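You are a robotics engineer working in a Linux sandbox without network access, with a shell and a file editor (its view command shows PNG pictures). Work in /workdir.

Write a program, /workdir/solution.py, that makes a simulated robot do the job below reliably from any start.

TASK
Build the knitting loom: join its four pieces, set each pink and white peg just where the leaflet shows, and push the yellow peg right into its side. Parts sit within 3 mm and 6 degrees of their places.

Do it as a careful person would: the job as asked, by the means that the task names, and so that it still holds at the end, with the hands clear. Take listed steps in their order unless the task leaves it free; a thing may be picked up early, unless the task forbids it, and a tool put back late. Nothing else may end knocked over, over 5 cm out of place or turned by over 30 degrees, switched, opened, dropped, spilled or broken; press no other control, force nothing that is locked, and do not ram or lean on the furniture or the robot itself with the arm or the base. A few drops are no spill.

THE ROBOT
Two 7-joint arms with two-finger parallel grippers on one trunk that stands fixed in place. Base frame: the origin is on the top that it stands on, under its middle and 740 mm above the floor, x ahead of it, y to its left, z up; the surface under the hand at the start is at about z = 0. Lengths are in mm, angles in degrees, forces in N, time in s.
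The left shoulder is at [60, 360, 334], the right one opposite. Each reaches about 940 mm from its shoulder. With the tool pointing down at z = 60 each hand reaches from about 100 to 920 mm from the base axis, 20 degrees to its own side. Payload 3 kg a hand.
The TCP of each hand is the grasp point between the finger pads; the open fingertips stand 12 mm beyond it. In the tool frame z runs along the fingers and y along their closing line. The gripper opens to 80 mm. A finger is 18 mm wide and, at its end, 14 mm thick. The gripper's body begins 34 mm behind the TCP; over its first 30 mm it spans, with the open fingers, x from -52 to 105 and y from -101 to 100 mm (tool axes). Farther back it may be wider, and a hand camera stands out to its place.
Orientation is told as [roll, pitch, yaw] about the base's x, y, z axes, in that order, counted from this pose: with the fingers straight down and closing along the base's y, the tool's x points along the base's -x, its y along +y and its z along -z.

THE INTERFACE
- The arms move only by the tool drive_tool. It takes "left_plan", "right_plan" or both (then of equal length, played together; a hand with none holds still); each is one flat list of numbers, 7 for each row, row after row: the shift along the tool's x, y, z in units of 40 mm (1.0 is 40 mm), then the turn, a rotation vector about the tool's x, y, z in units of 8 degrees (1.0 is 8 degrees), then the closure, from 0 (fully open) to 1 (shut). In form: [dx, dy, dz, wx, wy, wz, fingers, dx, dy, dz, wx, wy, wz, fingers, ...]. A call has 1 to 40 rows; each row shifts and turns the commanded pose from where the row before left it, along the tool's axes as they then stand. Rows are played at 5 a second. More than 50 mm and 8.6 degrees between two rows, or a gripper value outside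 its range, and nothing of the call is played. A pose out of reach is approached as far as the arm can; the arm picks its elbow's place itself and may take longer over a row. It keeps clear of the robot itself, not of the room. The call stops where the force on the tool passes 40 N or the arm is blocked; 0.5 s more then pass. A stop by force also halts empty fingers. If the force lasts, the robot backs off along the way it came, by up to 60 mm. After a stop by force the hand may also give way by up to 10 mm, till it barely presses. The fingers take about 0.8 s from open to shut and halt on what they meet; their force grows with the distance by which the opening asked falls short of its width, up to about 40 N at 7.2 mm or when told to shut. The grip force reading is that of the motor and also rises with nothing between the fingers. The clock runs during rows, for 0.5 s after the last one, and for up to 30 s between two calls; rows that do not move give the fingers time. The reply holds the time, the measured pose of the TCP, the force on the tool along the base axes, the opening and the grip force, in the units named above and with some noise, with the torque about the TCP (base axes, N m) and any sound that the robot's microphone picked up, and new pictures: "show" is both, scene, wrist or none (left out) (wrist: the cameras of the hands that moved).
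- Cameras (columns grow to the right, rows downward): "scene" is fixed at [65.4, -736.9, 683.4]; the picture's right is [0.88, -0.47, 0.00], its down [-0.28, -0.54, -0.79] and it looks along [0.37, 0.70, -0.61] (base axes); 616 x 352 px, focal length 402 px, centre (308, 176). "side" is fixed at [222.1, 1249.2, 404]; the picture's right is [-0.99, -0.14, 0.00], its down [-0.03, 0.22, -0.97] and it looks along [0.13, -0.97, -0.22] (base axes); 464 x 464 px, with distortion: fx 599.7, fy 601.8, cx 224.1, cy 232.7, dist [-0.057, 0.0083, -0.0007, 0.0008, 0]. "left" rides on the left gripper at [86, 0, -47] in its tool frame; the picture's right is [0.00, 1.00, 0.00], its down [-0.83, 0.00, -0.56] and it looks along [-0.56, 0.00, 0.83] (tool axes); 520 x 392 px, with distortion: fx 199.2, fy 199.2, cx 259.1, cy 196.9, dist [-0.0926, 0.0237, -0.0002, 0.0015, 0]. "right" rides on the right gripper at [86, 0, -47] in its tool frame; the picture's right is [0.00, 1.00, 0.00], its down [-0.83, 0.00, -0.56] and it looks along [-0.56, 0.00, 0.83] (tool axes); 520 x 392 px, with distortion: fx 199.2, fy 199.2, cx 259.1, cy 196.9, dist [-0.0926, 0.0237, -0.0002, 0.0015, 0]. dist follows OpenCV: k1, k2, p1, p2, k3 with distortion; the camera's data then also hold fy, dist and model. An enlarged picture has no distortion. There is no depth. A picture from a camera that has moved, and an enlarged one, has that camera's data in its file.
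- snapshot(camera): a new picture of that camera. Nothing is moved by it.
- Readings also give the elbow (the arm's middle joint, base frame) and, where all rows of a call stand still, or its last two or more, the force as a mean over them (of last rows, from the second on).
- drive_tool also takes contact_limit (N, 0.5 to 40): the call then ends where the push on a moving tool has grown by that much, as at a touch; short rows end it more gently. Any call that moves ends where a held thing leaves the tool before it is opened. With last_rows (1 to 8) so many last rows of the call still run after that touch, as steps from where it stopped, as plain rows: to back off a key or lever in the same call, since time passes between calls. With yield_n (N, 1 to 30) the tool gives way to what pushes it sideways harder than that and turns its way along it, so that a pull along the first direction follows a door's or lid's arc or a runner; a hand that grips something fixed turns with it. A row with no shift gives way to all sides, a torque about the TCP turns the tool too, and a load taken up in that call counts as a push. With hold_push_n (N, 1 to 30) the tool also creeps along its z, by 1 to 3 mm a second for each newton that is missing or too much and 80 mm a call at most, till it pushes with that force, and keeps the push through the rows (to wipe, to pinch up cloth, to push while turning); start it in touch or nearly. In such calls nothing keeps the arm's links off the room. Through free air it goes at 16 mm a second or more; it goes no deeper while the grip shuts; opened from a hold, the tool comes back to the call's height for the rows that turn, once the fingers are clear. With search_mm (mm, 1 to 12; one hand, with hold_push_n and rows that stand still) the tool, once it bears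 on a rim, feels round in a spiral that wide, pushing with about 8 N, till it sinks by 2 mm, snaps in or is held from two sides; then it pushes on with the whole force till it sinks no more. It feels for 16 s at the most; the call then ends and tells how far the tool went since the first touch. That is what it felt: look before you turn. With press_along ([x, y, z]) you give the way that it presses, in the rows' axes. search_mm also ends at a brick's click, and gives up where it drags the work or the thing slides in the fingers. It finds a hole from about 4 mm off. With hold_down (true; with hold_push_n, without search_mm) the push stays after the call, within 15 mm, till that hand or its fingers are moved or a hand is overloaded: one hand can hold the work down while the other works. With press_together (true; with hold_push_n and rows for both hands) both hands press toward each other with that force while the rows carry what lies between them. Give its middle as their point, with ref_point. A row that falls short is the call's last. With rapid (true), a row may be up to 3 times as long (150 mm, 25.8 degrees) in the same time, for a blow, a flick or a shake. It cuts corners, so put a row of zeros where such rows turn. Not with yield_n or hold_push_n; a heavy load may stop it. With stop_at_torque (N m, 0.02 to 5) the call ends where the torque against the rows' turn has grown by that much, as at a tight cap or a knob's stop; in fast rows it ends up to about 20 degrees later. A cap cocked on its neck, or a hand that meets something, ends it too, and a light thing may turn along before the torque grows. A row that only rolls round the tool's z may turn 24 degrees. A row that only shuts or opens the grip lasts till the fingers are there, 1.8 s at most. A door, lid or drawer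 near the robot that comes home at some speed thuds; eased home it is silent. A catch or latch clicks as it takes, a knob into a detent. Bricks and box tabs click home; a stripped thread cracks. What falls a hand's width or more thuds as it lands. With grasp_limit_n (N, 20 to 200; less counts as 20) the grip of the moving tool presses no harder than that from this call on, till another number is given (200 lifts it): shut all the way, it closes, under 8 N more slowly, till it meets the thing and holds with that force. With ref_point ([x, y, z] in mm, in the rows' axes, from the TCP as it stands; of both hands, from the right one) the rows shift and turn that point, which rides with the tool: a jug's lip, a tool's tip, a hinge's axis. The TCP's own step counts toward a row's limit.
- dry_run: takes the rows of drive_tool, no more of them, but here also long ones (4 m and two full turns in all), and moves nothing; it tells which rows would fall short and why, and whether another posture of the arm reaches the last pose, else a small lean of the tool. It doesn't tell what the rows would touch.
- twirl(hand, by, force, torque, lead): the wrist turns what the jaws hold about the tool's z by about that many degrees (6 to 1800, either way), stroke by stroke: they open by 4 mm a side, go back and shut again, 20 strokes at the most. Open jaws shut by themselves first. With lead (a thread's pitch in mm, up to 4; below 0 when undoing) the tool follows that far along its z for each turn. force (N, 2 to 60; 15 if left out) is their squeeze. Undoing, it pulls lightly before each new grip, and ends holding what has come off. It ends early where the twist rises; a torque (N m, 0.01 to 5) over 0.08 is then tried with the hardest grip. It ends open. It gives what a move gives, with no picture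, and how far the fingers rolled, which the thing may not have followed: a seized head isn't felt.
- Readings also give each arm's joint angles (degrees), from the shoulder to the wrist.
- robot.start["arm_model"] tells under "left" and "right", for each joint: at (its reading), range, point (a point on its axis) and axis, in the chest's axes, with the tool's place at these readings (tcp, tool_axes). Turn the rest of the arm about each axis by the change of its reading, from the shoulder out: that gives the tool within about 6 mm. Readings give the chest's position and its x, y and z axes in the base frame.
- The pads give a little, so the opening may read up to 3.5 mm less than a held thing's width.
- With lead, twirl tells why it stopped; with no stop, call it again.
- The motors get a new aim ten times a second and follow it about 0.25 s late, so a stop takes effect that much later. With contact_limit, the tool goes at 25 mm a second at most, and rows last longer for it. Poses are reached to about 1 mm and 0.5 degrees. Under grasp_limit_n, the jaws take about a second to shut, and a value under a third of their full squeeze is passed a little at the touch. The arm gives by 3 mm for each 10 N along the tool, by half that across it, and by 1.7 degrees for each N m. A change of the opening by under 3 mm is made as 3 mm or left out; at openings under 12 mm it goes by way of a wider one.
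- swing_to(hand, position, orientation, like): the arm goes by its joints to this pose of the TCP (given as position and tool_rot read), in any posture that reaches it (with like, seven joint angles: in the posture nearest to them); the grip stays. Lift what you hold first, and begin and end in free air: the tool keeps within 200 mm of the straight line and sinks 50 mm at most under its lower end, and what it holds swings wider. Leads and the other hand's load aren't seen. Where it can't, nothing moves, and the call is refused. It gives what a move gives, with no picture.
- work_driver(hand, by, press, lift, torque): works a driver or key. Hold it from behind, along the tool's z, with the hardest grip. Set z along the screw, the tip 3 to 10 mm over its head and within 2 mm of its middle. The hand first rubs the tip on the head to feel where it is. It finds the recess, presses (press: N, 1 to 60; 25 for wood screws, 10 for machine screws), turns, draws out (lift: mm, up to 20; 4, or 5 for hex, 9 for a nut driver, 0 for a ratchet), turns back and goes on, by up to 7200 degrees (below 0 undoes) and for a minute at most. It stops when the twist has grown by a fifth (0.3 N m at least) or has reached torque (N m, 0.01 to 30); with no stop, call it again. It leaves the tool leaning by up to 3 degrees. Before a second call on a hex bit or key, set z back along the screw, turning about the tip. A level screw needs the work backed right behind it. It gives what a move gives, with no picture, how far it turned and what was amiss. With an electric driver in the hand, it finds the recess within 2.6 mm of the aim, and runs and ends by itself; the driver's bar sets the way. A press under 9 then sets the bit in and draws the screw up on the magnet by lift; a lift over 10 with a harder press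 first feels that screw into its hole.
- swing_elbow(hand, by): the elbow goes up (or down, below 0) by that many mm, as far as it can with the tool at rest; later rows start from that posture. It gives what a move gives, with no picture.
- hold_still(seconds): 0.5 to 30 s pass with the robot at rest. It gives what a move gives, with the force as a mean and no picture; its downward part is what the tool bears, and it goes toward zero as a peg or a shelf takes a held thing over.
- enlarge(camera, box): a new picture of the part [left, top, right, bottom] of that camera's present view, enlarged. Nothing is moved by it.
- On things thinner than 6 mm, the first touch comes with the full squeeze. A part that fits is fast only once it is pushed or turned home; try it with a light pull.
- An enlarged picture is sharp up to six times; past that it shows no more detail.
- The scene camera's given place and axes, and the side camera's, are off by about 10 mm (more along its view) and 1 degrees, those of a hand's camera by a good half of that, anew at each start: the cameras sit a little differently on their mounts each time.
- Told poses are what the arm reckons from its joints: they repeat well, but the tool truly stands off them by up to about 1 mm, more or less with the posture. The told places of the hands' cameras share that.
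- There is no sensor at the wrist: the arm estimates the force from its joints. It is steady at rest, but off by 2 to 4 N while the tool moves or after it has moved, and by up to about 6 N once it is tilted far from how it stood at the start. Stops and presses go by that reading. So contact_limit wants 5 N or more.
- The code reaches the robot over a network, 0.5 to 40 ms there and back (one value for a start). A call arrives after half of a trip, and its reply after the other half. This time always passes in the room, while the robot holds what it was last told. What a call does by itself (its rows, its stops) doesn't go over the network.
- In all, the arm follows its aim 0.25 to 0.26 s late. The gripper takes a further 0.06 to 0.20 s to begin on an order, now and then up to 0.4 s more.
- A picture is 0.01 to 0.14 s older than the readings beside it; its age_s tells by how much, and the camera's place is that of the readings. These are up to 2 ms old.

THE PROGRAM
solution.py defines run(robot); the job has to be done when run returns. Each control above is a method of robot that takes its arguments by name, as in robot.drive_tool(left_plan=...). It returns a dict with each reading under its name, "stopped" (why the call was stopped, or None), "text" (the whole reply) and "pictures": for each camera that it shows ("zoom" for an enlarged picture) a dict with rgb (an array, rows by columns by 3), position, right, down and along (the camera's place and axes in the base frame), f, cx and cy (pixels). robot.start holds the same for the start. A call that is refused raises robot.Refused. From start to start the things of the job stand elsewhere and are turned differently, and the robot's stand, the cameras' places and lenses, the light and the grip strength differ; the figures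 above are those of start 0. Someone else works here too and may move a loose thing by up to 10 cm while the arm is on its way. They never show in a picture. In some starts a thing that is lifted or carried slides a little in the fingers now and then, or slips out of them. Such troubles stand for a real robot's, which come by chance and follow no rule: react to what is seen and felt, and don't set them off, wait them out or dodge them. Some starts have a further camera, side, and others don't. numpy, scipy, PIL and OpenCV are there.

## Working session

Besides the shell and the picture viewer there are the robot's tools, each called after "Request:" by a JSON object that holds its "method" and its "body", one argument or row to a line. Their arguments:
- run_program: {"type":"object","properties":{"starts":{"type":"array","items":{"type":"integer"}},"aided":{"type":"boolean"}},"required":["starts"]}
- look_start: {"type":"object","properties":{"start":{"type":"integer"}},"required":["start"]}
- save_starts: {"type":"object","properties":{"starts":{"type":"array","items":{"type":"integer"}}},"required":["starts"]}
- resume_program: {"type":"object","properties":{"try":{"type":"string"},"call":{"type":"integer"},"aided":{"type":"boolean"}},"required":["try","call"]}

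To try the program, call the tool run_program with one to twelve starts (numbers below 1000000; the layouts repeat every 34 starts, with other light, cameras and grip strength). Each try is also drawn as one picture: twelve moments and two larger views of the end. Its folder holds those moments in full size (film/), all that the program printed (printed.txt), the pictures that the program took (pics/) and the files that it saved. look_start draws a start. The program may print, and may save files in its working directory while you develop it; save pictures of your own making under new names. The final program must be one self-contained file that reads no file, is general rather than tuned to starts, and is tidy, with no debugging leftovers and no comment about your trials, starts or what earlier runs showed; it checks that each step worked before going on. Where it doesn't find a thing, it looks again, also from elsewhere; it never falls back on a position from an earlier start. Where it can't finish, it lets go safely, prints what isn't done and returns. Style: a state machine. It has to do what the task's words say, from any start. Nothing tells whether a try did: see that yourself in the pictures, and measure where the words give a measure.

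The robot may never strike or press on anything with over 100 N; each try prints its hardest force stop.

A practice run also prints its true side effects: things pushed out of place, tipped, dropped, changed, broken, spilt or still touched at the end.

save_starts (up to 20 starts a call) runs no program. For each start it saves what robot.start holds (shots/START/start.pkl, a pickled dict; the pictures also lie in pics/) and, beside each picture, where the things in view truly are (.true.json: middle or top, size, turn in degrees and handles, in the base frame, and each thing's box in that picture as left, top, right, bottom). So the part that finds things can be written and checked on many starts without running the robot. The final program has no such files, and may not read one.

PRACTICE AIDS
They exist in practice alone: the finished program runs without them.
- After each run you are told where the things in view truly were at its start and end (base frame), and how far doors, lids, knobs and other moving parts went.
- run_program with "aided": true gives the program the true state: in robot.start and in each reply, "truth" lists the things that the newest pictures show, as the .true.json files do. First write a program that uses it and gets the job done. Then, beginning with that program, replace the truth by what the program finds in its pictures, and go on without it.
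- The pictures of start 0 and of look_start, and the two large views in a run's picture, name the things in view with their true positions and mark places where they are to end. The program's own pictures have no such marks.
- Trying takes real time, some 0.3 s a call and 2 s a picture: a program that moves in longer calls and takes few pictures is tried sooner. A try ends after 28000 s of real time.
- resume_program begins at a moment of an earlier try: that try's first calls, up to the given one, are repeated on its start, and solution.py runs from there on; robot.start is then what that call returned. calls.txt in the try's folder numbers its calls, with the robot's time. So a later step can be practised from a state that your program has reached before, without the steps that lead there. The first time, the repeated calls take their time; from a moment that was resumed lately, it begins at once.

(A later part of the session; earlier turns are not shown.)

View /tmp/a.png

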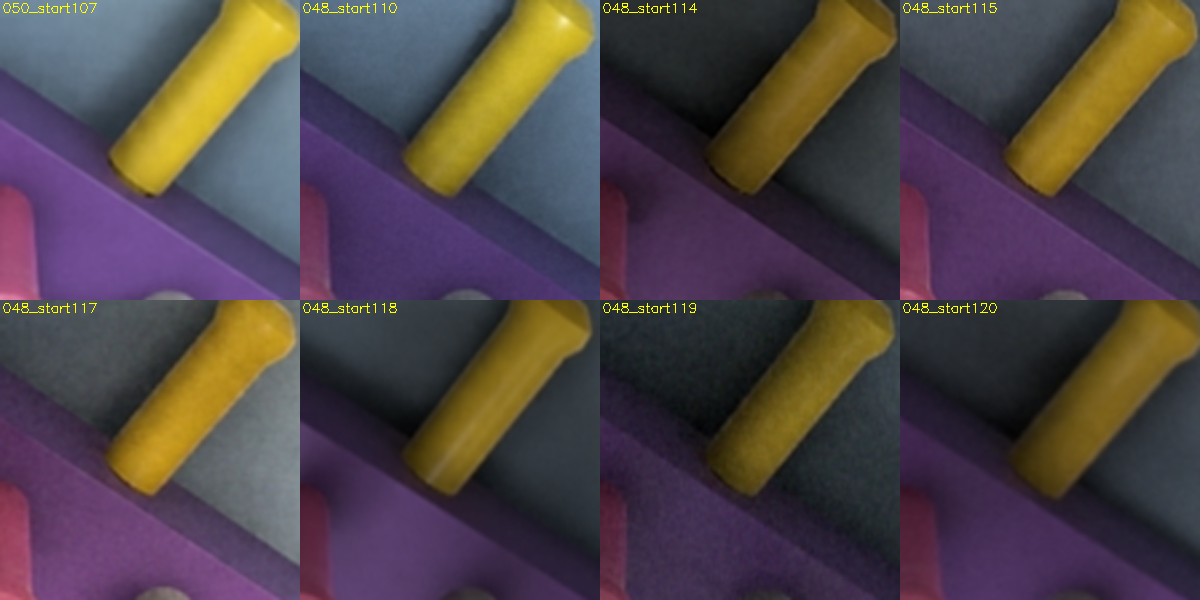

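Request:
{"method": "run_program", "body": {
  "starts": [121,122,123,126,129,130,133,134]
}}

```text
start 121: the program ran to its end; ended at 697 s after 557 calls; force stops 0; side effects: none; picture: runs/051_start121/film.png
truly, at the start (base frame, mm): knitting loom bar middle [277.0, 78.0, 11.0], turned -103.0 degrees; knitting loom bar middle [268.0, -60.0, 11.0], turned 169.0 degrees; knitting loom bend middle [240.0, 235.0, 11.0], turned 139.0 degrees; knitting loom bend middle [401.0, 92.0, 11.0], turned 64.0 degrees; loom peg middle [286.0, 468.0, 26.0], turned 69.0 degrees; loom peg middle [269.0, 368.0, 36.0], turned -90.0 degrees; loom peg middle [313.0, 412.0, 36.0], turned -90.0 degrees; loom peg middle [313.0, 368.0, 36.0], turned -90.0 degrees; loom peg middle [357.0, 412.0, 36.0], turned -90.0 degrees; loom peg middle [357.0, 294.0, 26.0], turned -129.0 degrees; loom peg middle [552.0, 389.0, 26.0], turned -137.0 degrees; loom peg middle [311.0, -128.0, 26.0], turned 51.0 degrees; loom peg middle [153.0, -222.0, 26.0], turned -165.0 degrees; loom peg middle [313.0, -208.0, 36.0], turned -90.0 degrees; loom peg middle [401.0, -297.0, 26.0], turned -88.0 degrees; loom peg middle [357.0, -208.0, 36.0], turned -90.0 degrees
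truly, at the end (base frame, mm): knitting loom bar middle [300.0, 116.0, 11.0], turned -104.0 degrees; knitting loom bar middle [397.0, 91.0, 11.0], turned 76.0 degrees; knitting loom bend middle [326.0, 16.0, 11.0], turned -105.0 degrees; knitting loom bend middle [370.0, 190.0, 11.0], turned 76.0 degrees; loom peg middle [310.0, 153.0, 34.0], turned -83.0 degrees; loom peg middle [291.0, 79.0, 34.0], turned -137.0 degrees; loom peg middle [355.0, 208.0, 34.0], turned -92.0 degrees; loom peg middle [397.0, 91.0, 34.0], turned -76.0 degrees; loom peg middle [304.0, 8.0, 34.0], turned -180.0 degrees; loom peg middle [374.0, 18.0, 34.0], turned -146.0 degrees; loom peg middle [412.0, 166.0, 34.0], turned -162.0 degrees; loom peg middle [387.0, 54.0, 34.0], turned 74.0 degrees; loom peg middle [323.0, 189.0, 34.0], turned 170.0 degrees; loom peg middle [341.0, -2.0, 34.0], turned 18.0 degrees; loom peg middle [300.0, 116.0, 34.0], turned -69.0 degrees; loom peg middle [285.0, 41.0, 34.0], turned -115.0 degrees
The loom is built.
tasks 21 setbacks 0 calls 557 clock 697.1 real 1008

start 122: the program ran to its end; ended at 433 s after 369 calls; force stops 1, the hardest at 40 N; side effects: none; picture: runs/051_start122/film.png
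truly, at the start (base frame, mm): knitting loom bar middle [386.0, -310.0, 11.0], turned -61.0 degrees; knitting loom bar middle [249.0, -455.0, 11.0], turned 22.0 degrees; knitting loom bend middle [177.0, -169.0, 11.0], turned 91.0 degrees; knitting loom bend middle [380.0, -483.0, 11.0], turned -6.0 degrees; loom peg middle [180.0, 12.0, 26.0], turned -85.0 degrees; loom peg middle [222.0, -57.0, 26.0], turned 24.0 degrees; loom peg middle [192.0, 64.0, 26.0], turned 115.0 degrees; loom peg middle [373.0, -161.0, 26.0], turned -105.0 degrees; loom peg middle [369.0, 7.0, 36.0], turned -92.0 degrees; loom peg middle [426.0, -148.0, 26.0], turned -88.0 degrees; loom peg middle [552.0, -70.0, 26.0], turned -51.0 degrees; loom peg middle [121.0, -601.0, 26.0], turned -108.0 degrees; loom peg middle [176.0, -659.0, 26.0], turned -127.0 degrees; loom peg middle [313.0, -608.0, 36.0], turned -90.0 degrees; loom peg middle [313.0, -652.0, 36.0], turned -90.0 degrees; loom peg middle [357.0, -608.0, 36.0], turned -90.0 degrees
truly, at the end (base frame, mm): knitting loom bar middle [376.0, 166.0, 11.0], turned -58.0 degrees; knitting loom bar middle [249.0, -455.0, 11.0], turned 22.0 degrees; knitting loom bend middle [466.0, 116.0, 11.0], turned -59.0 degrees; knitting loom bend middle [368.0, -449.0, 32.0], turned -142.0 degrees; loom peg middle [180.0, 12.0, 26.0], turned -85.0 degrees; loom peg middle [205.0, -44.0, 7.0], turned 52.0 degrees; loom peg middle [192.0, 64.0, 26.0], turned 115.0 degrees; loom peg middle [373.0, -161.0, 26.0], turned -105.0 degrees; loom peg middle [369.0, 7.0, 36.0], turned -92.0 degrees; loom peg middle [426.0, -148.0, 26.0], turned -88.0 degrees; loom peg middle [552.0, -70.0, 26.0], turned -51.0 degrees; loom peg middle [121.0, -601.0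, 26.0], turned -108.0 degrees; loom peg middle [176.0, -659.0, 26.0], turned -127.0 degrees; loom peg middle [313.0, -608.0, 36.0], turned -90.0 degrees; loom peg middle [313.0, -652.0, 36.0], turned -90.0 degrees; loom peg middle [357.0, -608.0, 36.0], turned -90.0 degrees
call 116 AIM: the teal bend is not seen in the hand
call 222 CHOOSE: no teal bend is to be seen
call 369 CHOOSE: no teal bend is to be seen
Not done: left bend, teal bar, pink peg 1, white peg 1, pink peg 2, white peg 2, pink peg 3, white peg 3, pink peg 4, white peg 4, pink peg 5, white peg 5, pink peg 6, white peg 6, pink peg 7, white peg 7, yellow peg
tasks 3 setbacks 3 calls 369 clock 432.7 real 837

start 123: the program ran to its end; ended at 890 s after 637 calls; force stops 0; side effects: none; picture: runs/051_start123/film.png
truly, at the start (base frame, mm): knitting loom bar middle [278.0, -436.0, 11.0], turned -21.0 degrees; knitting loom bar middle [384.0, -346.0, 11.0], turned 5.0 degrees; knitting loom bend middle [229.0, -266.0, 11.0], turned -37.0 degrees; knitting loom bend middle [134.0, -540.0, 11.0], turned -8.0 degrees; loom peg middle [149.0, -34.0, 26.0], turned 158.0 degrees; loom peg middle [206.0, -133.0, 36.0], turned -79.0 degrees; loom peg middle [172.0, 30.0, 26.0], turned -80.0 degrees; loom peg middle [249.0, -124.0, 36.0], turned -79.0 degrees; loom peg middle [283.0, -73.0, 36.0], turned -79.0 degrees; loom peg middle [292.0, -116.0, 36.0], turned -79.0 degrees; loom peg middle [259.0, 17.0, 26.0], turned -136.0 degrees; loom peg middle [220.0, -688.0, 36.0], turned -103.0 degrees; loom peg middle [32.0, -660.0, 26.0], turned 151.0 degrees; loom peg middle [263.0, -697.0, 36.0], turned -103.0 degrees; loom peg middle [253.0, -740.0, 36.0], turned -103.0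 degrees; loom peg middle [306.0, -707.0, 36.0], turned -103.0 degrees
truly, at the end (base frame, mm): knitting loom bar middle [418.0, 157.0, 11.0], turned 119.0 degrees; knitting loom bar middle [330.0, 110.0, 11.0], turned 119.0 degrees; knitting loom bend middle [417.0, 55.0, 11.0], turned -62.0 degrees; knitting loom bend middle [331.0, 213.0, 11.0], turned 118.0 degrees; loom peg middle [370.0, 45.0, 34.0], turned -106.0 degrees; loom peg middle [400.0, 190.0, 34.0], turned -14.0 degrees; loom peg middle [437.0, 124.0, 34.0], turned -22.0 degrees; loom peg middle [297.0, 179.0, 34.0], turned -17.0 degrees; loom peg middle [441.0, 52.0, 34.0], turned -59.0 degrees; loom peg middle [342.0, 234.0, 34.0], turned -50.0 degrees; loom peg middle [330.0, 110.0, 34.0], turned -151.0 degrees; loom peg middle [348.0, 77.0, 34.0], turned 13.0 degrees; loom peg middle [308.0, 216.0, 34.0], turned -122.0 degrees; loom peg middle [312.0, 143.0, 34.0], turned 16.0 degrees; loom peg middle [418.0, 157.0, 34.0], turned 48.0 degrees; loom peg middle [452.0, 88.0, 34.0], turned 54.0 degrees
call 545 FETCH: the right hand did not arrive: stopped in row 2 (right hand): the force on the tool changed by as much as was asked; the commanded pose now lies on the row's line, as far along as the tool got
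The loom is built.
tasks 22 setbacks 1 calls 637 clock 890.2 real 1148

start 126: the program did not end by itself; ended at 226 s after 167 calls; force stops 0; side effects: none; picture: runs/051_start126/film.png
truly, at the start (base frame, mm): knitting loom bar middle [409.0, 32.0, 11.0], turned 167.0 degrees; knitting loom bar middle [381.0, 181.0, 11.0], turned -12.0 degrees; knitting loom bend middle [204.0, 127.0, 11.0], turned -78.0 degrees; knitting loom bend middle [181.0, -5.0, 11.0], turned -174.0 degrees; loom peg middle [259.0, 416.0, 26.0], turned -149.0 degrees; loom peg middle [330.0, 328.0, 36.0], turned -94.0 degrees; loom peg middle [377.0, 369.0, 36.0], turned -94.0 degrees; loom peg middle [374.0, 325.0, 36.0], turned -94.0 degrees; loom peg middle [421.0, 366.0, 36.0], turned -94.0 degrees; loom peg middle [418.0, 322.0, 36.0], turned -94.0 degrees; loom peg middle [465.0, 363.0, 36.0], turned -94.0 degrees; loom peg middle [97.0, -161.0, 26.0], turned 172.0 degrees; loom peg middle [187.0, -203.0, 26.0], turned -86.0 degrees; loom peg middle [308.0, -120.0, 36.0], turned -79.0 degrees; loom peg middle [286.0, -260.0, 26.0], turned -77.0 degrees; loom peg middle [351.0, -112.0, 36.0], turned -79.0 degrees
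truly, at the end (base frame, mm): knitting loom bar middle [497.0, -295.0, 11.0], turned 180.0 degrees; knitting loom bar middle [381.0, 181.0, 11.0], turned -12.0 degrees; knitting loom bend middle [587.0, -346.0, 11.0], turned 0.0 degrees; knitting loom bend middle [207.0, 9.0, 11.0], turned -151.0 degrees; loom peg middle [259.0, 416.0, 26.0], turned -149.0 degrees; loom peg middle [330.0, 328.0, 36.0], turned -94.0 degrees; loom peg middle [377.0, 369.0, 36.0], turned -94.0 degrees; loom peg middle [374.0, 325.0, 36.0], turned -94.0 degrees; loom peg middle [421.0, 366.0, 36.0], turned -94.0 degrees; loom peg middle [418.0, 322.0, 36.0], turned -94.0 degrees; loom peg middle [465.0, 363.0, 36.0], turned -94.0 degrees; loom peg middle [97.0, -161.0, 26.0], turned 172.0 degrees; loom peg middle [187.0, -203.0, 26.0], turned -86.0 degrees; loom peg middle [308.0, -120.0, 36.0], turned -79.0 degrees; loom peg middle [286.0, -260.0, 26.0], turned -77.0 degrees; loom peg middle [351.0, -112.0, 36.0], turned -79.0 degrees
call 113 CARRY: the left hand did not arrive: stopped in row 7 (left hand): the held thing left the tool; the commanded pose is now the measured one

start 129: the program ran to its end; ended at 500 s after 429 calls; force stops 0; side effects: none; picture: runs/051_start129/film.png
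truly, at the start (base frame, mm): knitting loom bar middle [267.0, -272.0, 11.0], turned 149.0 degrees; knitting loom bar middle [421.0, -222.0, 11.0], turned -2.0 degrees; knitting loom bend middle [208.0, -164.0, 11.0], turned 95.0 degrees; knitting loom bend middle [315.0, -430.0, 11.0], turned 103.0 degrees; loom peg middle [209.0, 124.0, 26.0], turned 174.0 degrees; loom peg middle [211.0, -38.0, 36.0], turned -89.0 degrees; loom peg middle [254.0, 7.0, 36.0], turned -89.0 degrees; loom peg middle [255.0, -37.0, 36.0], turned -89.0 degrees; loom peg middle [298.0, 8.0, 36.0], turned -89.0 degrees; loom peg middle [299.0, -36.0, 36.0], turned -89.0 degrees; loom peg middle [342.0, 9.0, 36.0], turned -89.0 degrees; loom peg middle [269.0, -588.0, 26.0], turned -155.0 degrees; loom peg middle [153.0, -633.0, 26.0], turned -112.0 degrees; loom peg middle [420.0, -567.0, 36.0], turned -101.0 degrees; loom peg middle [412.0, -610.0, 36.0], turned -101.0 degrees; loom peg middle [463.0, -575.0, 36.0], turned -101.0 degrees
truly, at the end (base frame, mm): knitting loom bar middle [377.0, 170.0, 11.0], turned -60.0 degrees; knitting loom bar middle [416.0, -255.0, 15.0], turned 0.0 degrees; knitting loom bend middle [466.0, 117.0, 11.0], turned -60.0 degrees; knitting loom bend middle [375.0, 273.0, 11.0], turned 121.0 degrees; loom peg middle [209.0, 124.0, 26.0], turned 174.0 degrees; loom peg middle [211.0, -38.0, 36.0], turned -89.0 degrees; loom peg middle [254.0, 7.0, 36.0], turned -89.0 degrees; loom peg middle [255.0, -37.0, 36.0], turned -89.0 degrees; loom peg middle [298.0, 8.0, 36.0], turned -89.0 degrees; loom peg middle [299.0, -36.0, 36.0], turned -89.0 degrees; loom peg middle [342.0, 9.0, 36.0], turned -89.0 degrees; loom peg middle [269.0, -588.0, 26.0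], turned -155.0 degrees; loom peg middle [153.0, -633.0, 26.0], turned -112.0 degrees; loom peg middle [420.0, -567.0, 36.0], turned -101.0 degrees; loom peg middle [412.0, -610.0, 36.0], turned -101.0 degrees; loom peg middle [463.0, -575.0, 36.0], turned -101.0 degrees
call 133 CARRY: the right hand did not arrive: stopped in row 4 (right hand): the held thing left the tool; the commanded pose is now the measured one
call 228 CARRY: the right hand did not arrive: stopped in row 4 (right hand): the held thing left the tool; the commanded pose is now the measured one
call 282 CHOOSE: no teal bar is to be seen
call 429 CHOOSE: no teal bar is to be seen
Not done: teal bar, pink peg 1, white peg 1, pink peg 2, white peg 2, pink peg 3, white peg 3, pink peg 4, white peg 4, pink peg 5, white peg 5, pink peg 6, white peg 6, pink peg 7, white peg 7, yellow peg
tasks 6 setbacks 4 calls 429 clock 500.4 real 877

start 130: the program ran to its end; ended at 751 s after 554 calls; force stops 0; side effects: none; picture: runs/051_start130/film.png
truly, at the start (base frame, mm): knitting loom bar middle [200.0, -104.0, 11.0], turned -38.0 degrees; knitting loom bar middle [409.0, 114.0, 11.0], turned -166.0 degrees; knitting loom bend middle [240.0, 85.0, 11.0], turned -69.0 degrees; knitting loom bend middle [391.0, -22.0, 11.0], turned 168.0 degrees; loom peg middle [249.0, 331.0, 26.0], turned -86.0 degrees; loom peg middle [226.0, 225.0, 36.0], turned -101.0 degrees; loom peg middle [278.0, 259.0, 36.0], turned -101.0 degrees; loom peg middle [269.0, 216.0, 36.0], turned -101.0 degrees; loom peg middle [321.0, 250.0, 36.0], turned -101.0 degrees; loom peg middle [312.0, 207.0, 36.0], turned -101.0 degrees; loom peg middle [364.0, 242.0, 36.0], turned -101.0 degrees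; loom peg middle [302.0, -335.0, 36.0], turned -105.0 degrees; loom peg middle [148.0, -254.0, 26.0], turned -144.0 degrees; loom peg middle [212.0, -305.0, 26.0], turned -39.0 degrees; loom peg middle [333.0, -389.0, 36.0], turned -105.0 degrees; loom peg middle [354.0, -259.0, 26.0], turned -118.0 degrees
truly, at the end (base frame, mm): knitting loom bar middle [372.0, 554.0, 11.0], turned -90.0 degrees; knitting loom bar middle [472.0, 553.0, 11.0], turned 90.0 degrees; knitting loom bend middle [422.0, 643.0, 11.0], turned 89.0 degrees; knitting loom bend middle [422.0, 464.0, 11.0], turned -91.0 degrees; loom peg middle [373.0, 516.0, 34.0], turned -118.0 degrees; loom peg middle [468.0, 629.0, 34.0], turned -14.0 degrees; loom peg middle [403.0, 657.0, 34.0], turned -140.0 degrees; loom peg middle [372.0, 592.0, 34.0], turned -26.0 degrees; loom peg middle [472.0, 553.0, 34.0], turned -46.0 degrees; loom peg middle [469.0, 476.0, 34.0], turned -79.0 degrees; loom peg middle [403.0, 450.0, 34.0], turned -60.0 degrees; loom peg middle [441.0, 657.0, 34.0], turned -38.0 degrees; loom peg middle [473.0, 515.0, 34.0], turned -70.0 degrees; loom peg middle [472.0, 591.0, 34.0], turned 155.0 degrees; loom peg middle [441.0, 450.0, 34.0], turned 146.0 degrees; loom peg middle [377.0, 478.0, 34.0], turned -57.0 degrees
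The loom is built.
tasks 20 setbacks 0 calls 554 clock 751.5 real 1042

start 133: the program ran to its end; ended at 845 s after 637 calls; force stops 0; side effects: none; picture: runs/051_start133/film.png
truly, at the start (base frame, mm): knitting loom bar middle [199.0, -35.0, 11.0], turned 126.0 degrees; knitting loom bar middle [309.0, -220.0, 11.0], turned -146.0 degrees; knitting loom bend middle [322.0, 127.0, 11.0], turned 91.0 degrees; knitting loom bend middle [401.0, -18.0, 11.0], turned -3.0 degrees; loom peg middle [200.0, 222.0, 26.0], turned -141.0 degrees; loom peg middle [269.0, 218.0, 36.0], turned -90.0 degrees; loom peg middle [313.0, 262.0, 36.0], turned -90.0 degrees; loom peg middle [313.0, 218.0, 36.0], turned -90.0 degrees; loom peg middle [357.0, 262.0, 36.0], turned -90.0 degrees; loom peg middle [357.0, 218.0, 36.0], turned -90.0 degrees; loom peg middle [401.0, 262.0, 36.0], turned -90.0 degrees; loom peg middle [172.0, -164.0, 26.0], turned 56.0 degrees; loom peg middle [234.0, -435.0, 26.0], turned -115.0 degrees; loom peg middle [208.0, -285.0, 26.0], turned 12.0 degrees; loom peg middle [168.0, -237.0, 26.0], turned -21.0 degrees; loom peg middle [413.0, -217.0, 26.0], turned -66.0 degrees
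truly, at the end (base frame, mm): knitting loom bar middle [302.0, 3.0, 11.0], turned 75.0 degrees; knitting loom bar middle [205.0, 28.0, 11.0], turned -105.0 degrees; knitting loom bend middle [276.0, 102.0, 11.0], turned 75.0 degrees; knitting loom bend middle [231.0, -72.0, 11.0], turned -105.0 degrees; loom peg middle [311.0, 39.0, 34.0], turned -175.0 degrees; loom peg middle [299.0, 110.0, 34.0], turned -136.0 degrees; loom peg middle [228.0, 101.0, 34.0], turned 14.0 degrees; loom peg middle [246.0, -90.0, 34.0], turned -137.0 degrees; loom peg middle [205.0, 28.0, 34.0], turned -132.0 degrees; loom peg middle [190.0, -47.0, 34.0], turned -138.0 degrees; loom peg middle [292.0, -34.0, 34.0], turned -137.0 degrees; loom peg middle [301.0, 3.0, 34.0], turned 88.0 degrees; loom peg middle [215.0, 65.0, 34.0], turned -27.0 degrees; loom peg middle [209.0, -80.0, 34.0], turned 104.0 degrees; loom peg middle [196.0, -8.0, 34.0], turned 12.0 degrees; loom peg middle [279.0, -70.0, 34.0], turned -26.0 degrees
call 552 FETCH: the right hand did not arrive: stopped in row 2 (right hand): the force on the tool changed by as much as was asked; the commanded pose now lies on the row's line, as far along as the tool got
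The loom is built.
tasks 22 setbacks 1 calls 637 clock 845.2 real 1087

start 134: the program ran to its end; ended at 1002 s after 728 calls; force stops 0; side effects: none; picture: runs/051_start134/film.png
truly, at the start (base frame, mm): knitting loom bar middle [286.0, -61.0, 11.0], turned -120.0 degrees; knitting loom bar middle [429.0, -40.0, 11.0], turned -128.0 degrees; knitting loom bend middle [134.0, 101.0, 11.0], turned -77.0 degrees; knitting loom bend middle [317.0, -242.0, 11.0], turned -54.0 degrees; loom peg middle [279.0, 314.0, 26.0], turned 41.0 degrees; loom peg middle [308.0, 163.0, 36.0], turned -93.0 degrees; loom peg middle [354.0, 204.0, 36.0], turned -93.0 degrees; loom peg middle [352.0, 161.0, 36.0], turned -93.0 degrees; loom peg middle [398.0, 202.0, 36.0], turned -93.0 degrees; loom peg middle [385.0, 133.0, 26.0], turned -13.0 degrees; loom peg middle [403.0, 317.0, 26.0], turned -165.0 degrees; loom peg middle [215.0, -332.0, 26.0], turned 131.0 degrees; loom peg middle [281.0, -465.0, 26.0], turned 124.0 degrees; loom peg middle [313.0, -358.0, 36.0], turned -90.0 degrees; loom peg middle [313.0, -402.0, 36.0], turned -90.0 degrees; loom peg middle [357.0, -358.0, 36.0], turned -90.0 degrees
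truly, at the end (base frame, mm): knitting loom bar middle [397.0, 532.0, 11.0], turned -73.0 degrees; knitting loom bar middle [493.0, 560.0, 11.0], turned -73.0 degrees; knitting loom bend middle [471.0, 459.0, 11.0], turned -74.0 degrees; knitting loom bend middle [419.0, 632.0, 11.0], turned 107.0 degrees; loom peg middle [408.0, 495.0, 34.0], turned 58.0 degrees; loom peg middle [397.0, 639.0, 34.0], turned -2.0 degrees; loom peg middle [467.0, 632.0, 34.0], turned -29.0 degrees; loom peg middle [511.0, 485.0, 34.0], turned -54.0 degrees; loom peg middle [387.0, 568.0, 34.0], turned -39.0 degrees; loom peg middle [493.0, 559.0, 34.0], turned 50.0 degrees; loom peg middle [456.0, 441.0, 34.0], turned -137.0 degrees; loom peg middle [504.0, 523.0, 34.0], turned -139.0 degrees; loom peg middle [379.0, 606.0, 34.0], turned -42.0 degrees; loom peg middle [423.0, 460.0, 34.0], turned 17.0 degrees; loom peg middle [493.0, 451.0, 34.0], turned -145.0 degrees; loom peg middle [434.0, 650.0, 34.0], turned -2.0 degrees
call 539 CARRY: the left hand did not arrive: out of reach
call 630 FETCH: the left hand did not arrive: stopped in row 2 (left hand): the force on the tool changed by as much as was asked; the commanded pose now lies on the row's line, as far along as the tool got
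The loom is built.
tasks 23 setbacks 2 calls 728 clock 1001.9 real 1238
```

```bash
cd /workdir
cat runs/051_start126/printed.txt | tail; tail -12 runs/051_start126/log.txt | cut -c1-200; tail -3 runs/051_start126/calls.txt; ls -la runs/051_start126 | head -8; python3 dev/sum.py 051_start122; python3 dev/sum.py 051_start129
```

```text
call 113 CARRY: the left hand did not arrive: stopped in row 7 (left hand): the held thing left the tool; the commanded pose is now the measured one
      fit 102 P teal r 6 q 0.96 n 245 [-1.03 -0.33  0.05] [-0.15 -0.01 -0.02]
  seated left bend misfit 1.15 [-0.43 -0.43  0.53]
CHOOSE call 102 clock 168.3 real 366
  task teal bend [213.  -1.   0.] -> right bend [ 439. -345.   -0.] left cost 0.48 pick [-71. 349.  14. -58.  -0.   0.] put [-63. 753.  14. -72.   0.  -0.]
FETCH call 105 clock 174.4 real 371
      fit 108 P teal r 6 q 0.86 n 266 [-0.89  0.17 -0.33] [ 0.08 -0.14 -0.1 ]
      fit 111 P teal r 3 q 0.82 n 185 [-0.27 -0.1  -0.42] [-0.05  0.18 -0.06]
CARRY call 112 clock 186.7 real 383
    ! 113 drive_tool stopped in row 7 (left hand): the held thing left the tool; the commanded pose is now the   [([209.2, -34.0, 100.4], [2.4, -0.5, -0.6])]
  TROUBLE the left hand did not arrive: stopped in row 7 (left hand): the held thing left the tool; the commanded pose is now the measured one
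RECOVER call 113 clock 188.5 real 385
SURVEY call 116 clock 192.1 real 387
165 221.9 s enlarge
166 221.9 s enlarge
167 226.0 s swing_to
total 6448
drwxr-xr-x   4 agent agent    4096 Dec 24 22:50 .
drwxr-xr-x 104 agent agent    4096 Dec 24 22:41 ..
-rw-r--r--   1 agent agent    3334 Jan  1  1970 calls.txt
-rw-r--r--   1 agent agent   79468 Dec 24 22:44 d0056_find_side_hole.jpg
-rw-r--r--   1 agent agent   69052 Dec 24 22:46 d0062_fetch.jpg
-rw-r--r--   1 agent agent   76591 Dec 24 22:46 d0065_fetch.jpg
-rw-r--r--   1 agent agent   70376 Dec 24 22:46 d0069_aim.jpg
== 051_start122

   found {'teal_f': 3, 'wood_f': 3, 'purple_f': 1, 'pink': 7, 'white': 7, 'yellow': 1} lying 0 seated 0
   site [420. 195.] -60.0
  57 purple bar l c0.1 L-0/-0 
  75 right bend l c0.9 L-0/-0 e ok 1.26
 104 left bend r c0.6 L-0/0 
   !! AIM call 115 TROUBLE the teal bend is not seen in the hand
   !! ! 118 drive_tool stopped in row 36 (right hand): the force on the tool passed its limit at 40 N (the readin  [
   found {'teal_f': 2, 'wood_f': 3, 'purple_f': 1, 'pink': 7, 'white': 7, 'yellow': 1} lying 1 seated 2
   found {'teal_f': 2, 'wood_f': 3, 'purple_f': 1, 'pink': 7, 'white': 7, 'yellow': 1} lying 1 seated 2
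   !! CHOOSE call 222 TROUBLE no teal bend is to be seen
   found {'teal_f': 2, 'purple_f': 1, 'wood_f': 3, 'pink': 7, 'white': 7, 'yellow': 1} lying 1 seated 2
   found {'teal_f': 2, 'wood_f': 3, 'purple_f': 1, 'pink': 7, 'white': 7, 'yellow': 1} lying 1 seated 2
   found {'teal_f': 2, 'wood_f': 3, 'purple_f': 1, 'pink': 7, 'white': 7, 'yellow': 1} lying 1 seated 2
   !! CHOOSE call 369 TROUBLE no teal bend is to be seen
PARK call 369 clock 432.7 real 837
== 051_start129

   found {'teal_f': 3, 'wood_f': 3, 'purple_f': 1, 'pink': 7, 'white': 7, 'yellow': 1} lying 0 seated 0
   site [420. 195.] -60.0
  56 purple bar l c1.2 L-0/-0 
  76 right bend l c0.7 L-0/-0 e ok 0.73
 106 teal bend>spot r c3.3 L15/15 
 124 left bend r c0.3 L-0/0 
   !! ! 133 drive_tool stopped in row 4 (right hand): the held thing left the tool; the commanded pose is now the  [
   !! CARRY call 132 TROUBLE the right hand did not arrive: stopped in row 4 (right hand): the held thing left the tool; the commanded pose is now the measured one
   found {'teal_f': 3, 'wood_f': 3, 'purple_f': 1, 'pink': 7, 'white': 7, 'yellow': 1} lying 0 seated 2
 187 left bend r c0.5 L-0/-0 e ok 1.2
 218 teal bar r c0.2 L-0/-0 
   !! ! 228 drive_tool stopped in row 4 (right hand): the held thing left the tool; the commanded pose is now the  [
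   !! CARRY call 227 TROUBLE the right hand did not arrive: stopped in row 4 (right hand): the held thing left the tool; the commanded pose is now the measured one
   found {'teal_f': 2, 'purple_f': 1, 'wood_f': 3, 'pink': 7, 'white': 7, 'yellow': 1} lying 0 seated 3
   !! CHOOSE call 282 TROUBLE no teal bar is to be seen
   found {'teal_f': 2, 'purple_f': 1, 'wood_f': 3, 'pink': 7, 'white': 7, 'yellow': 1} lying 0 seated 3
   found {'teal_f': 2, 'wood_f': 3, 'purple_f': 1, 'pink': 7, 'white': 7, 'yellow': 1} lying 0 seated 3
   found {'teal_f': 2, 'wood_f': 3, 'purple_f': 1, 'pink': 7, 'white': 7, 'yellow': 1} lying 0 seated 3
   !! CHOOSE call 429 TROUBLE no teal bar is to be seen
PARK call 429 clock 500.4 real 877
```

```bash
cd /workdir && cat /sys/fs/cgroup/memory.events /sys/fs/cgroup/memory.peak /sys/fs/cgroup/memory.max 2>/dev/null; dmesg 2>/dev/null | tail -5; free -m; cat src/30_finding.py
```

```text
               total        used        free      shared  buff/cache   available
Mem:            3984         378        3058          13         798        3606
Swap:              0           0           0
# ---------------------------------------------------------------- finding things

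ON_TABLE = (6, 6, 0.7, 0.4, 0.4, 8)
FALLEN = (6, 6, 4, 8, 8, 8)
WORK_AREA = ((10, 690), (-1020, 640))
WHOLE_TABLE = ((-60, 720), (-1100, 900))
STOCK = {(BAR, "purple"): 1, (BAR, "teal"): 1, (BEND, "teal"): 2, (RACK, "wood"): 2,
         (PEG, "pink"): 7, (PEG, "white"): 7, (PEG, "yellow"): 1}


class Plan:
    """Pictures laid over one another on level planes.  Maps are indexed [y, x]."""

    def __init__(self, views, area, cell=2.0):
        self.views = views
        self.cell = cell
        self.origin = np.array(area, float)[:, 0]
        self.size = tuple(int(span / cell) for span in np.ptp(area, axis=1))

    def lay(self, view, image, z):
        plane = [[self.cell, 0, self.origin[0]], [0, self.cell, self.origin[1]], [0, 0, z], [0, 0, 1]]
        return cv2.warpPerspective(image, view.matrix @ plane, self.size, flags=cv2.WARP_INVERSE_MAP | cv2.INTER_LINEAR)

    def evidence(self, colour, heights):
        """How much of a colour the pictures show at these heights over each cell."""
        shown, weight = (sum(self.lay(view, image(view), z) for view in self.views for z in heights)
                         for image in (lambda view: view.likeness(colour) * view.clear, lambda view: view.clear))
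        return shown / np.maximum(weight, 0.6 * len(heights))

    def places(self, rows, columns):
        return self.origin + self.cell * np.c_[columns, rows]

    def spot(self, evidence, outline, yaws, least, count, band=(3, 8)):
        """Poses at which an outline is filled with evidence and a band round it isn't, the best first."""
        half = math.ceil((np.linalg.norm(outline, axis=1).max() + band[1]) / self.cell)
        scores = []
        for yaw in yaws:
            inside = np.zeros((2 * half + 1,) * 2, np.uint8)
            corners = np.array(outline) @ frame(yaw=yaw)[:2, :2].T / self.cell + half
            cv2.fillPoly(inside, [np.int32(np.round(corners * 16))], 1, shift=4)
            away = cv2.distanceTransform(1 - inside, cv2.DIST_L2, 5) * self.cell
            ring = (away >= band[0]) & (away <= band[1])
            kernel = np.float32(inside / inside.sum() - ring / ring.sum())
            scores.append(cv2.filter2D(evidence, -1, kernel, borderType=cv2.BORDER_CONSTANT))
        best, places = np.max(scores, 0), []
        while len(places) < count and best.max() > least:
            row, column = map(int, np.unravel_index(best.argmax(), best.shape))
            yaw = yaws[np.argmax([score[row, column] for score in scores])]
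            places.append(frame(*self.places(row, column)[0], 0, yaw))
            cv2.circle(best, (column, row), max(4, half // 3), 0, -1)
        return places


def fit_each(thing, views, reach, others=()):
    """Fits a thing in each of the views that show enough of it."""
    fits = [fit_shape(thing.shape, [thing.colour], thing.pose, [view], (6, 6, 3, 0.8, 0.8, 5), reach, others)
            for view in views]
    return [fit for fit in fits if fit.sought > 80]


def confirm_flat(guess, views, reach, play, others=()):
    """The piece or rack within `reach` of a guessed one, and how well it fits views that disagree by `play` mm."""
    fit = fit_shape(guess.shape, [guess.colour], guess.pose, views, ON_TABLE, reach, others)
    thing = replace(guess, pose=levelled(fit.pose))
    return thing, np.mean([fit.quality for fit in fit_each(thing, views, play, others)] or [0])


def flat_guesses(plan, shape, colour, count):
    yaws = np.arange(0, 360 if shape is BEND else 180, 7.5)
    evidence = plan.evidence(colour, [shape.height * 0.7])
    return [Thing(shape, colour, place @ frame(*-shape.middle[:2]))
            for place in plan.spot(evidence, shape.outline - shape.middle[:2], yaws, 0.4, count)]


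def follow_loom(plan, parts):
    """Moves the parts of a loom, as one body, to where the pictures show it best."""
    pieces = [part for part in parts if part.shape is not PEG]
    motions = [np.eye(4)] + [bar.pose @ frame(yaw=turn) @ inv(levelled(of_kind(parts, BAR, "purple")[0].pose))
                             for bar in flat_guesses(plan, BAR, "purple", 2) for turn in (0, 180)]
    fits = [fit_shape(Group(pieces), {piece.colour for piece in pieces}, motion, plan.views, ON_TABLE, 10,
                      [replace(part, pose=motion @ part.pose) for part in parts if part.shape is PEG])
            for motion in motions]
    best = max(fits, key=lambda fit: fit.quality)
    for part in parts if best.quality > 0.4 else []:
        part.pose = levelled(best.pose) @ part.pose


def find_flats(plan, play, former=()):
    """The pieces and the racks.  The places of former things are tried besides those that the colours suggest."""
    candidates = [confirm_flat(thing, plan.views, 4, play, neighbours(thing, former))
                  for thing in former if thing.shape in (BAR, BEND, RACK)]
    candidates += [confirm_flat(guess, plan.views, 14, play) for (shape, colour), count in STOCK.items()
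                   if shape is not PEG for guess in flat_guesses(plan, shape, colour, count + 3)]
    found = []
    for thing, quality in sorted(candidates, key=lambda candidate: -candidate[1]):
        face = carry(thing.pose, np.c_[thing.shape.face, np.zeros(len(thing.shape.face))])
        if (quality > 0.55 and len(of_kind(found, thing.shape, thing.colour)) < STOCK[thing.shape, thing.colour]
                and all(other.shape.covers(carry(inv(other.pose), face)).mean() < 0.2 for other in found)):
            found.append(thing)
    return found


def neighbours(thing, things):
    """The things that are near enough to hide a part of a thing."""
    span = np.ptp(thing.shape.box[:2], axis=1).max() / 2
    return [other for other in things if other is not thing
            and norm(other.place[:2] - thing.place[:2]) < span + (80 if other.shape is PEG else 140)]


def of_kind(things, shape, colour):
    return [thing for thing in things if thing.shape is shape and thing.colour == colour]


def lying_pose(place, height=6.5, slope=2.3):
    """A peg that lies with its middle over this place and its head toward the place's x."""
    return place @ frame(z=height, pitch=90 - slope) @ frame(z=-PEG_LENGTH / 2)


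def end_for_end(pose):
    """A lying peg's pose with head and tip changed over; on a level support the head stays the higher end."""
    slope = math.degrees(math.asin(pose[2, 2]))
    middle = frame(z=PEG_LENGTH / 2)
    return pose @ middle @ frame(roll=180) @ frame(pitch=-2 * slope * (abs(slope) < 5)) @ inv(middle)


def covered(points, things):
    """Whether a rack or a piece lies under or over one of these points."""
    return any(thing.shape in (RACK, BAR, BEND) and thing.shape.covers(carry(inv(thing.pose), points)).any()
               for thing in things)


def overlap(peg, other):
    return other.shape is PEG and np.linalg.norm(peg.balls()[:, None, :3] - other.balls()[:, :3], axis=2).min() < 7


def peg_contrast(views, peg, others):
    """How much more of its colour is seen along a peg than to its left or to its right."""
    axis = carry(peg.pose, np.outer([20, 28, 35, 41, 45, 48, 50], [0, 0, 1]))
    rows = []
    for view in views:
        across = np.cross(peg.pose[:3, 2], axis[-1] - view.eye)
        points = axis[in_sight(view, axis, others)][:, None] + np.outer([0, -11, 11], across / norm(across))
        rows += list(view.sample(view.likeness(peg.colour), view.project(points)))
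    middle, left, right = np.mean(rows, axis=0) if len(rows) > 2 else np.zeros(3)
    return middle - max(left, right)


def lying_guesses(plan, colour, height, slopes):
    places = plan.spot(plan.evidence(colour, [height]), rectangle(46, 8), np.arange(0, 180, 10), 0.3, 8)
    return [lying_pose(place @ frame(yaw=turn) @ frame(-3), height, slope)
            for place, turn, slope in itertools.product(places, (0, 180), slopes)]


def usual_guesses(plan, colour, things):
    """Poses at which a peg of this colour may lie, stand or sit, each with the slack and the reach for its fit."""
    loose = lying_guesses(plan, colour, 6.5, [2.3])
    if colour == "yellow":
        loose += lying_guesses(plan, colour, CRADLE.height - 0.3, [0])
        seated = [bar.pose @ SIDE_HOLE @ frame(z=-PEG_TIP) for bar in of_kind(things, BAR, "purple")]
    else:
        loose += plan.spot(plan.evidence(colour, [34, 42, 49]), arc(3.5, 0, 330, 12), [0], 0.16, 18, (6, 11))
        seated = [host.pose @ seat for host in things if host.shape is not PEG for seat in host.shape.peg_seats]
    return ([(pose, ON_TABLE, 6) for pose in loose if not covered(carry(pose, PEG.middle), things)]
            + [(pose, ON_TABLE, 3) for pose in seated])


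def fallen_guesses(plan, colour, things):
    """The same for a peg that has fallen onto a rack or a piece, or leans on one."""
    poses = lying_guesses(plan, colour, HEIGHT + 7.5, [2.3]) + lying_guesses(plan, colour, 19, [-28, 28])
    return [(pose, FALLEN, 8) for pose in poses if covered(carry(pose, PEG.balls[:, :3]), things)]


def confirm_pegs(guesses, colour, views, things):
    """The pegs near the guesses that aren't among the things, the likeliest first."""
    candidates = []
    for guess, slack, reach in guesses:
        near = neighbours(Thing(PEG, colour, guess), things)
        fit = fit_shape(PEG, [colour], guess, views, slack, reach, near)
        peg = Thing(PEG, colour, fit.pose)
        if fit.quality > 0.58 and peg_contrast(views, peg, near) > 0.35:
            candidates.append((fit.quality - reach / 40, peg))
    found = []
    for _, peg in sorted(candidates, key=lambda candidate: -candidate[0]):
        if not any(overlap(peg, other) for other in things + found):
            found.append(peg)
    return found


def find_pegs(plan, colour, things, former=()):
    """The pegs of one colour.  The places of former ones are tried too, and odd places if some are missing."""
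    guesses = usual_guesses(plan, colour, things) + [(peg.pose, ON_TABLE, 6) for peg in of_kind(former, PEG, colour)]
    found = confirm_pegs(guesses, colour, plan.views, things)
    if len(found) < STOCK[PEG, colour]:
        found += confirm_pegs(fallen_guesses(plan, colour, things), colour, plan.views, things + found)
    return found[:STOCK[PEG, colour]]


def on_cradle(peg):
    """Whether the yellow peg is neither on the table nor in the purple bar."""
    return peg.place[2] > 13.5


def cradle_under(peg):
    return Thing(CRADLE, "wood", frame(*carry(peg.pose, [0, 0, 29])[:2], 0, heading(peg.pose[:3, 2])))


def side_hole_contrast(view, bar_pose):
    """How much the place of the side hole differs from the wall beside it; near 0 on the plain side."""
    patch = np.mgrid[-7:7.1:0.5, -7:7.1:0.5, :1].reshape(3, -1).T

    def roughness(along):
        light = view.sample(view.tints[..., 2], view.project(carry(bar_pose @ frame(along) @ SIDE_HOLE, patch)))
        light = cv2.GaussianBlur(light.reshape(29, 29), (0, 0), 1.5).ravel()
        shading = np.c_[patch[:, :2], patch[:, 0] ** 2, np.ones(len(patch))]
        return np.std(light - shading @ np.linalg.lstsq(shading, light, rcond=None)[0])

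    return roughness(0) - min(roughness(-19), roughness(19))


class Clutter:
    """Whatever else stands on the table, carved out of the space in which the pictures don't show the table."""
    CELL = 6.0
    LEAFLET_SLOPE = math.tan(math.radians(61))

    def __init__(self, views, things):
        plan = Plan(views, ((-60, 900), (-1200, 900)), self.CELL)
        bare, known = [], []
        for view in views:
            bare.append(cv2.erode(np.float32(view.likeness("table") > 0.5) * view.clear, np.ones((3, 3))))
            mask = np.zeros(view.clear.shape, np.uint8)
            for thing in things:
                view.fill(mask, thing.bounds, 1)
            known.append(cv2.dilate(mask, np.ones((13, 13))))

        def count(masks, z):
            return sum(plan.lay(view, np.float32(mask), z) for view, mask in zip(views, masks))

        free = count(bare, 0) > 0.3
        self.outline = self._table_outline(plan, free)
        self.wall = self._far_edge()
        cells = plan.places(*np.indices(free.shape).reshape(2, -1))
        on_table = (outside(cells, self.outline) < -self.CELL).reshape(free.shape)
        unexplained = count([view.clear * (1 - mask) for view, mask in zip(views, known)], 0) > 0.5
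        solid = cv2.morphologyEx(np.uint8(on_table & unexplained & ~free), cv2.MORPH_OPEN, np.ones((2, 2)))
        heights, rising = np.zeros(free.shape), solid > 0
        for z in range(15, 301, 15):
            heights[rising] = z
            rising &= count(bare, z) < 0.3
        self._slope_leaflets(solid, heights, (cells @ self.wall[:2] - self.wall[2]).reshape(free.shape))
        self.balls = self._stack(plan, heights)

    @staticmethod
    def _table_outline(plan, free):
        _, labels, stats, _ = cv2.connectedComponentsWithStats(cv2.morphologyEx(np.uint8(free), cv2.MORPH_OPEN,
                                                                                np.ones((3, 3))))
        cells = plan.places(*np.nonzero(labels == 1 + stats[1:, cv2.CC_STAT_AREA].argmax()))
        return cv2.approxPolyDP(cv2.convexHull(np.float32(cells)), 6, True)[:, 0]

    def _far_edge(self):
        """The wall behind the table, as its normal and its distance from the origin."""
        normals = (np.roll(self.outline, -1, 0) - self.outline)[:, ::-1] * [1, -1]
        longest = np.argmax(normals[:, 0] * (normals[:, 0] > 2 * np.abs(normals[:, 1])))
        normal = normals[longest] / norm(normals[longest])
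        return np.r_[normal, self.outline[longest] @ normal]

    def _slope_leaflets(self, solid, heights, depth):
        """A wide thing that reaches back to the wall is a leaflet, and leans back."""
        count, labels = cv2.connectedComponents(cv2.morphologyEx(solid, cv2.MORPH_CLOSE, np.ones((3, 3))))
        for label in range(1, count):
            part = labels == label
            if part.sum() * self.CELL ** 2 > 40000 and depth[part].max() > -60:
                heights[part] = np.minimum(self.LEAFLET_SLOPE * (depth[part] - depth[part].min() + self.CELL), 265)

    def _stack(self, plan, heights):
        lowest_near = cv2.erode(heights, np.ones((3, 3)))
        rows, columns = np.nonzero(heights)
        balls = [(*place, z, self.CELL / 2) for place, row, column in zip(plan.places(rows, columns), rows, columns)
                 for z in np.arange(heights[row, column], lowest_near[row, column] - 1, -14)]
        return np.array(balls).reshape(-1, 4)


# ---------------------------------------------------------------- calibrating the cameras

PAD_CORNERS = np.array([(8.8, 9.7, 10.1), (11.85, 7.73, -6.2), (-6.3, 7.43, -6.47)])


def pad_contour(width):
    """The edges of the black finger pads, in the tool's frame."""
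    tip, near, far = PAD_CORNERS + [0, width / 2, 0]
    inward = np.array([0, -5, 0])
    edges = [(tip + inward, tip), (tip, near), (near, far), (far, far + inward)]
    points = np.vstack([np.linspace(a, b, 10)[1:-1] for a, b in edges])
    tangents = np.repeat([(b - a) / norm(b - a) for a, b in edges], 8, axis=0)
    outward = np.repeat([(0, 0, 1), (0, 1, 0), (0, 1, 0), (-1, 0, 0)], 8, axis=0)
    both = [np.vstack([part, part * [1, -1, 1]]) for part in (points, tangents, outward)]
    return Contour(*both, np.full(64, Contour.SKYLINE))


def match_pads(view, reach):
    contour = pad_contour(view.width)
    contour = contour.select(view.contains(view.project(carry(view.tool, contour.points)), 8))
    return match_edges(view, contour, view.tool, ["black"], reach)


def learn_table_colour(camera, views):
    grid = np.c_[np.mgrid[150:450:10, -700:400:10].reshape(2, -1).T, np.zeros(3300)]
    tints = [view.sample(view.tints, pixels[view.contains(pixels)]) for view in views for pixels in [view.project(grid)]]
    camera.table = np.median(np.vstack(tints), axis=0)


def find_pads(camera, views):
    """Tries out shifts of the camera on its mount until the pads are where they belong."""
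    shifts = np.mgrid[-15:15.1:1.5, -15:15.1:1.5, -35:35.1:2.5].reshape(3, -1).T
    scores = np.zeros(len(shifts))
    for view in views:
        contour = pad_contour(view.width)
        for sign in (1, -1):
            points = carry(view.tool, (contour.points - 1.5 * sign * contour.outward)[::2])
            points = points[view.contains(view.project(points, view.told))]
            if len(points):
                pixels = view.project(points - (shifts @ view.told[:3, :3].T)[:, None], view.told)
                scores += sign * view.sample(view.likeness("black"), pixels).sum(1)
    camera.error = frame(*shifts[scores.argmax()])


def adjust(cameras, pads, sightings):
    """Finds the cameras' errors and the things' places that agree best with all the matched edges."""
    def settle(values):
        for camera, six in zip(cameras, values[:6 * len(cameras)].reshape(-1, 6)):
            camera.error = twist(six)
        for (thing, _), (x, y, yaw) in zip(sightings, values[6 * len(cameras):].reshape(-1, 3)):
            thing.pose = frame(x, y, 0, yaw)

    def weighed(match, pose, spread):
        return match.misses(pose) / (match.view.scale(pose[:3, 3]) * spread * math.sqrt(len(match.points) / 4 + 1))

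    def misses(values):
        settle(values)
        return np.concatenate([values[:6 * len(cameras)] / slack]
                              + [weighed(match, match.view.tool, 0.15) for match in pads]
                              + [weighed(match, thing.pose, 0.7) for thing, fits in sightings
                                 for fit in fits for match in fit.matches])

    tilt = 0.6 if sightings else 0.02
    slack = np.tile([6, 6, 15, tilt, tilt, 0.6], len(cameras))
    start = [untwist(camera.error) for camera in cameras]
    start += [[*thing.pose[:2, 3], yaw_of(thing.pose)] for thing, _ in sightings]
    settle(least_squares(misses, np.concatenate(start), loss="soft_l1", f_scale=0.5, max_nfev=15).x)


def calibrate_on_fingers(views):
    cameras = list({id(view.camera): view.camera for view in views}.values())
    for camera in cameras:
        own = [view for view in views if view.camera is camera]
        camera.mount = MOUNT @ twist(np.mean([untwist(inv(view.reading @ MOUNT) @ view.told) for view in own], axis=0))
        learn_table_colour(camera, own)
        find_pads(camera, own)
    for reach in (8, 5, 2.5):
        adjust(cameras, [match_pads(view, reach) for view in views], [])


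def calibrate_on_things(views, things):
    cameras = list({id(view.camera): view.camera for view in views}.values())
    pads = [match_pads(view, 2.5) for view in views]
    for reach in (14, 4):
        adjust(cameras, pads, [(thing, fit_each(thing, views, reach)) for thing in things])
```

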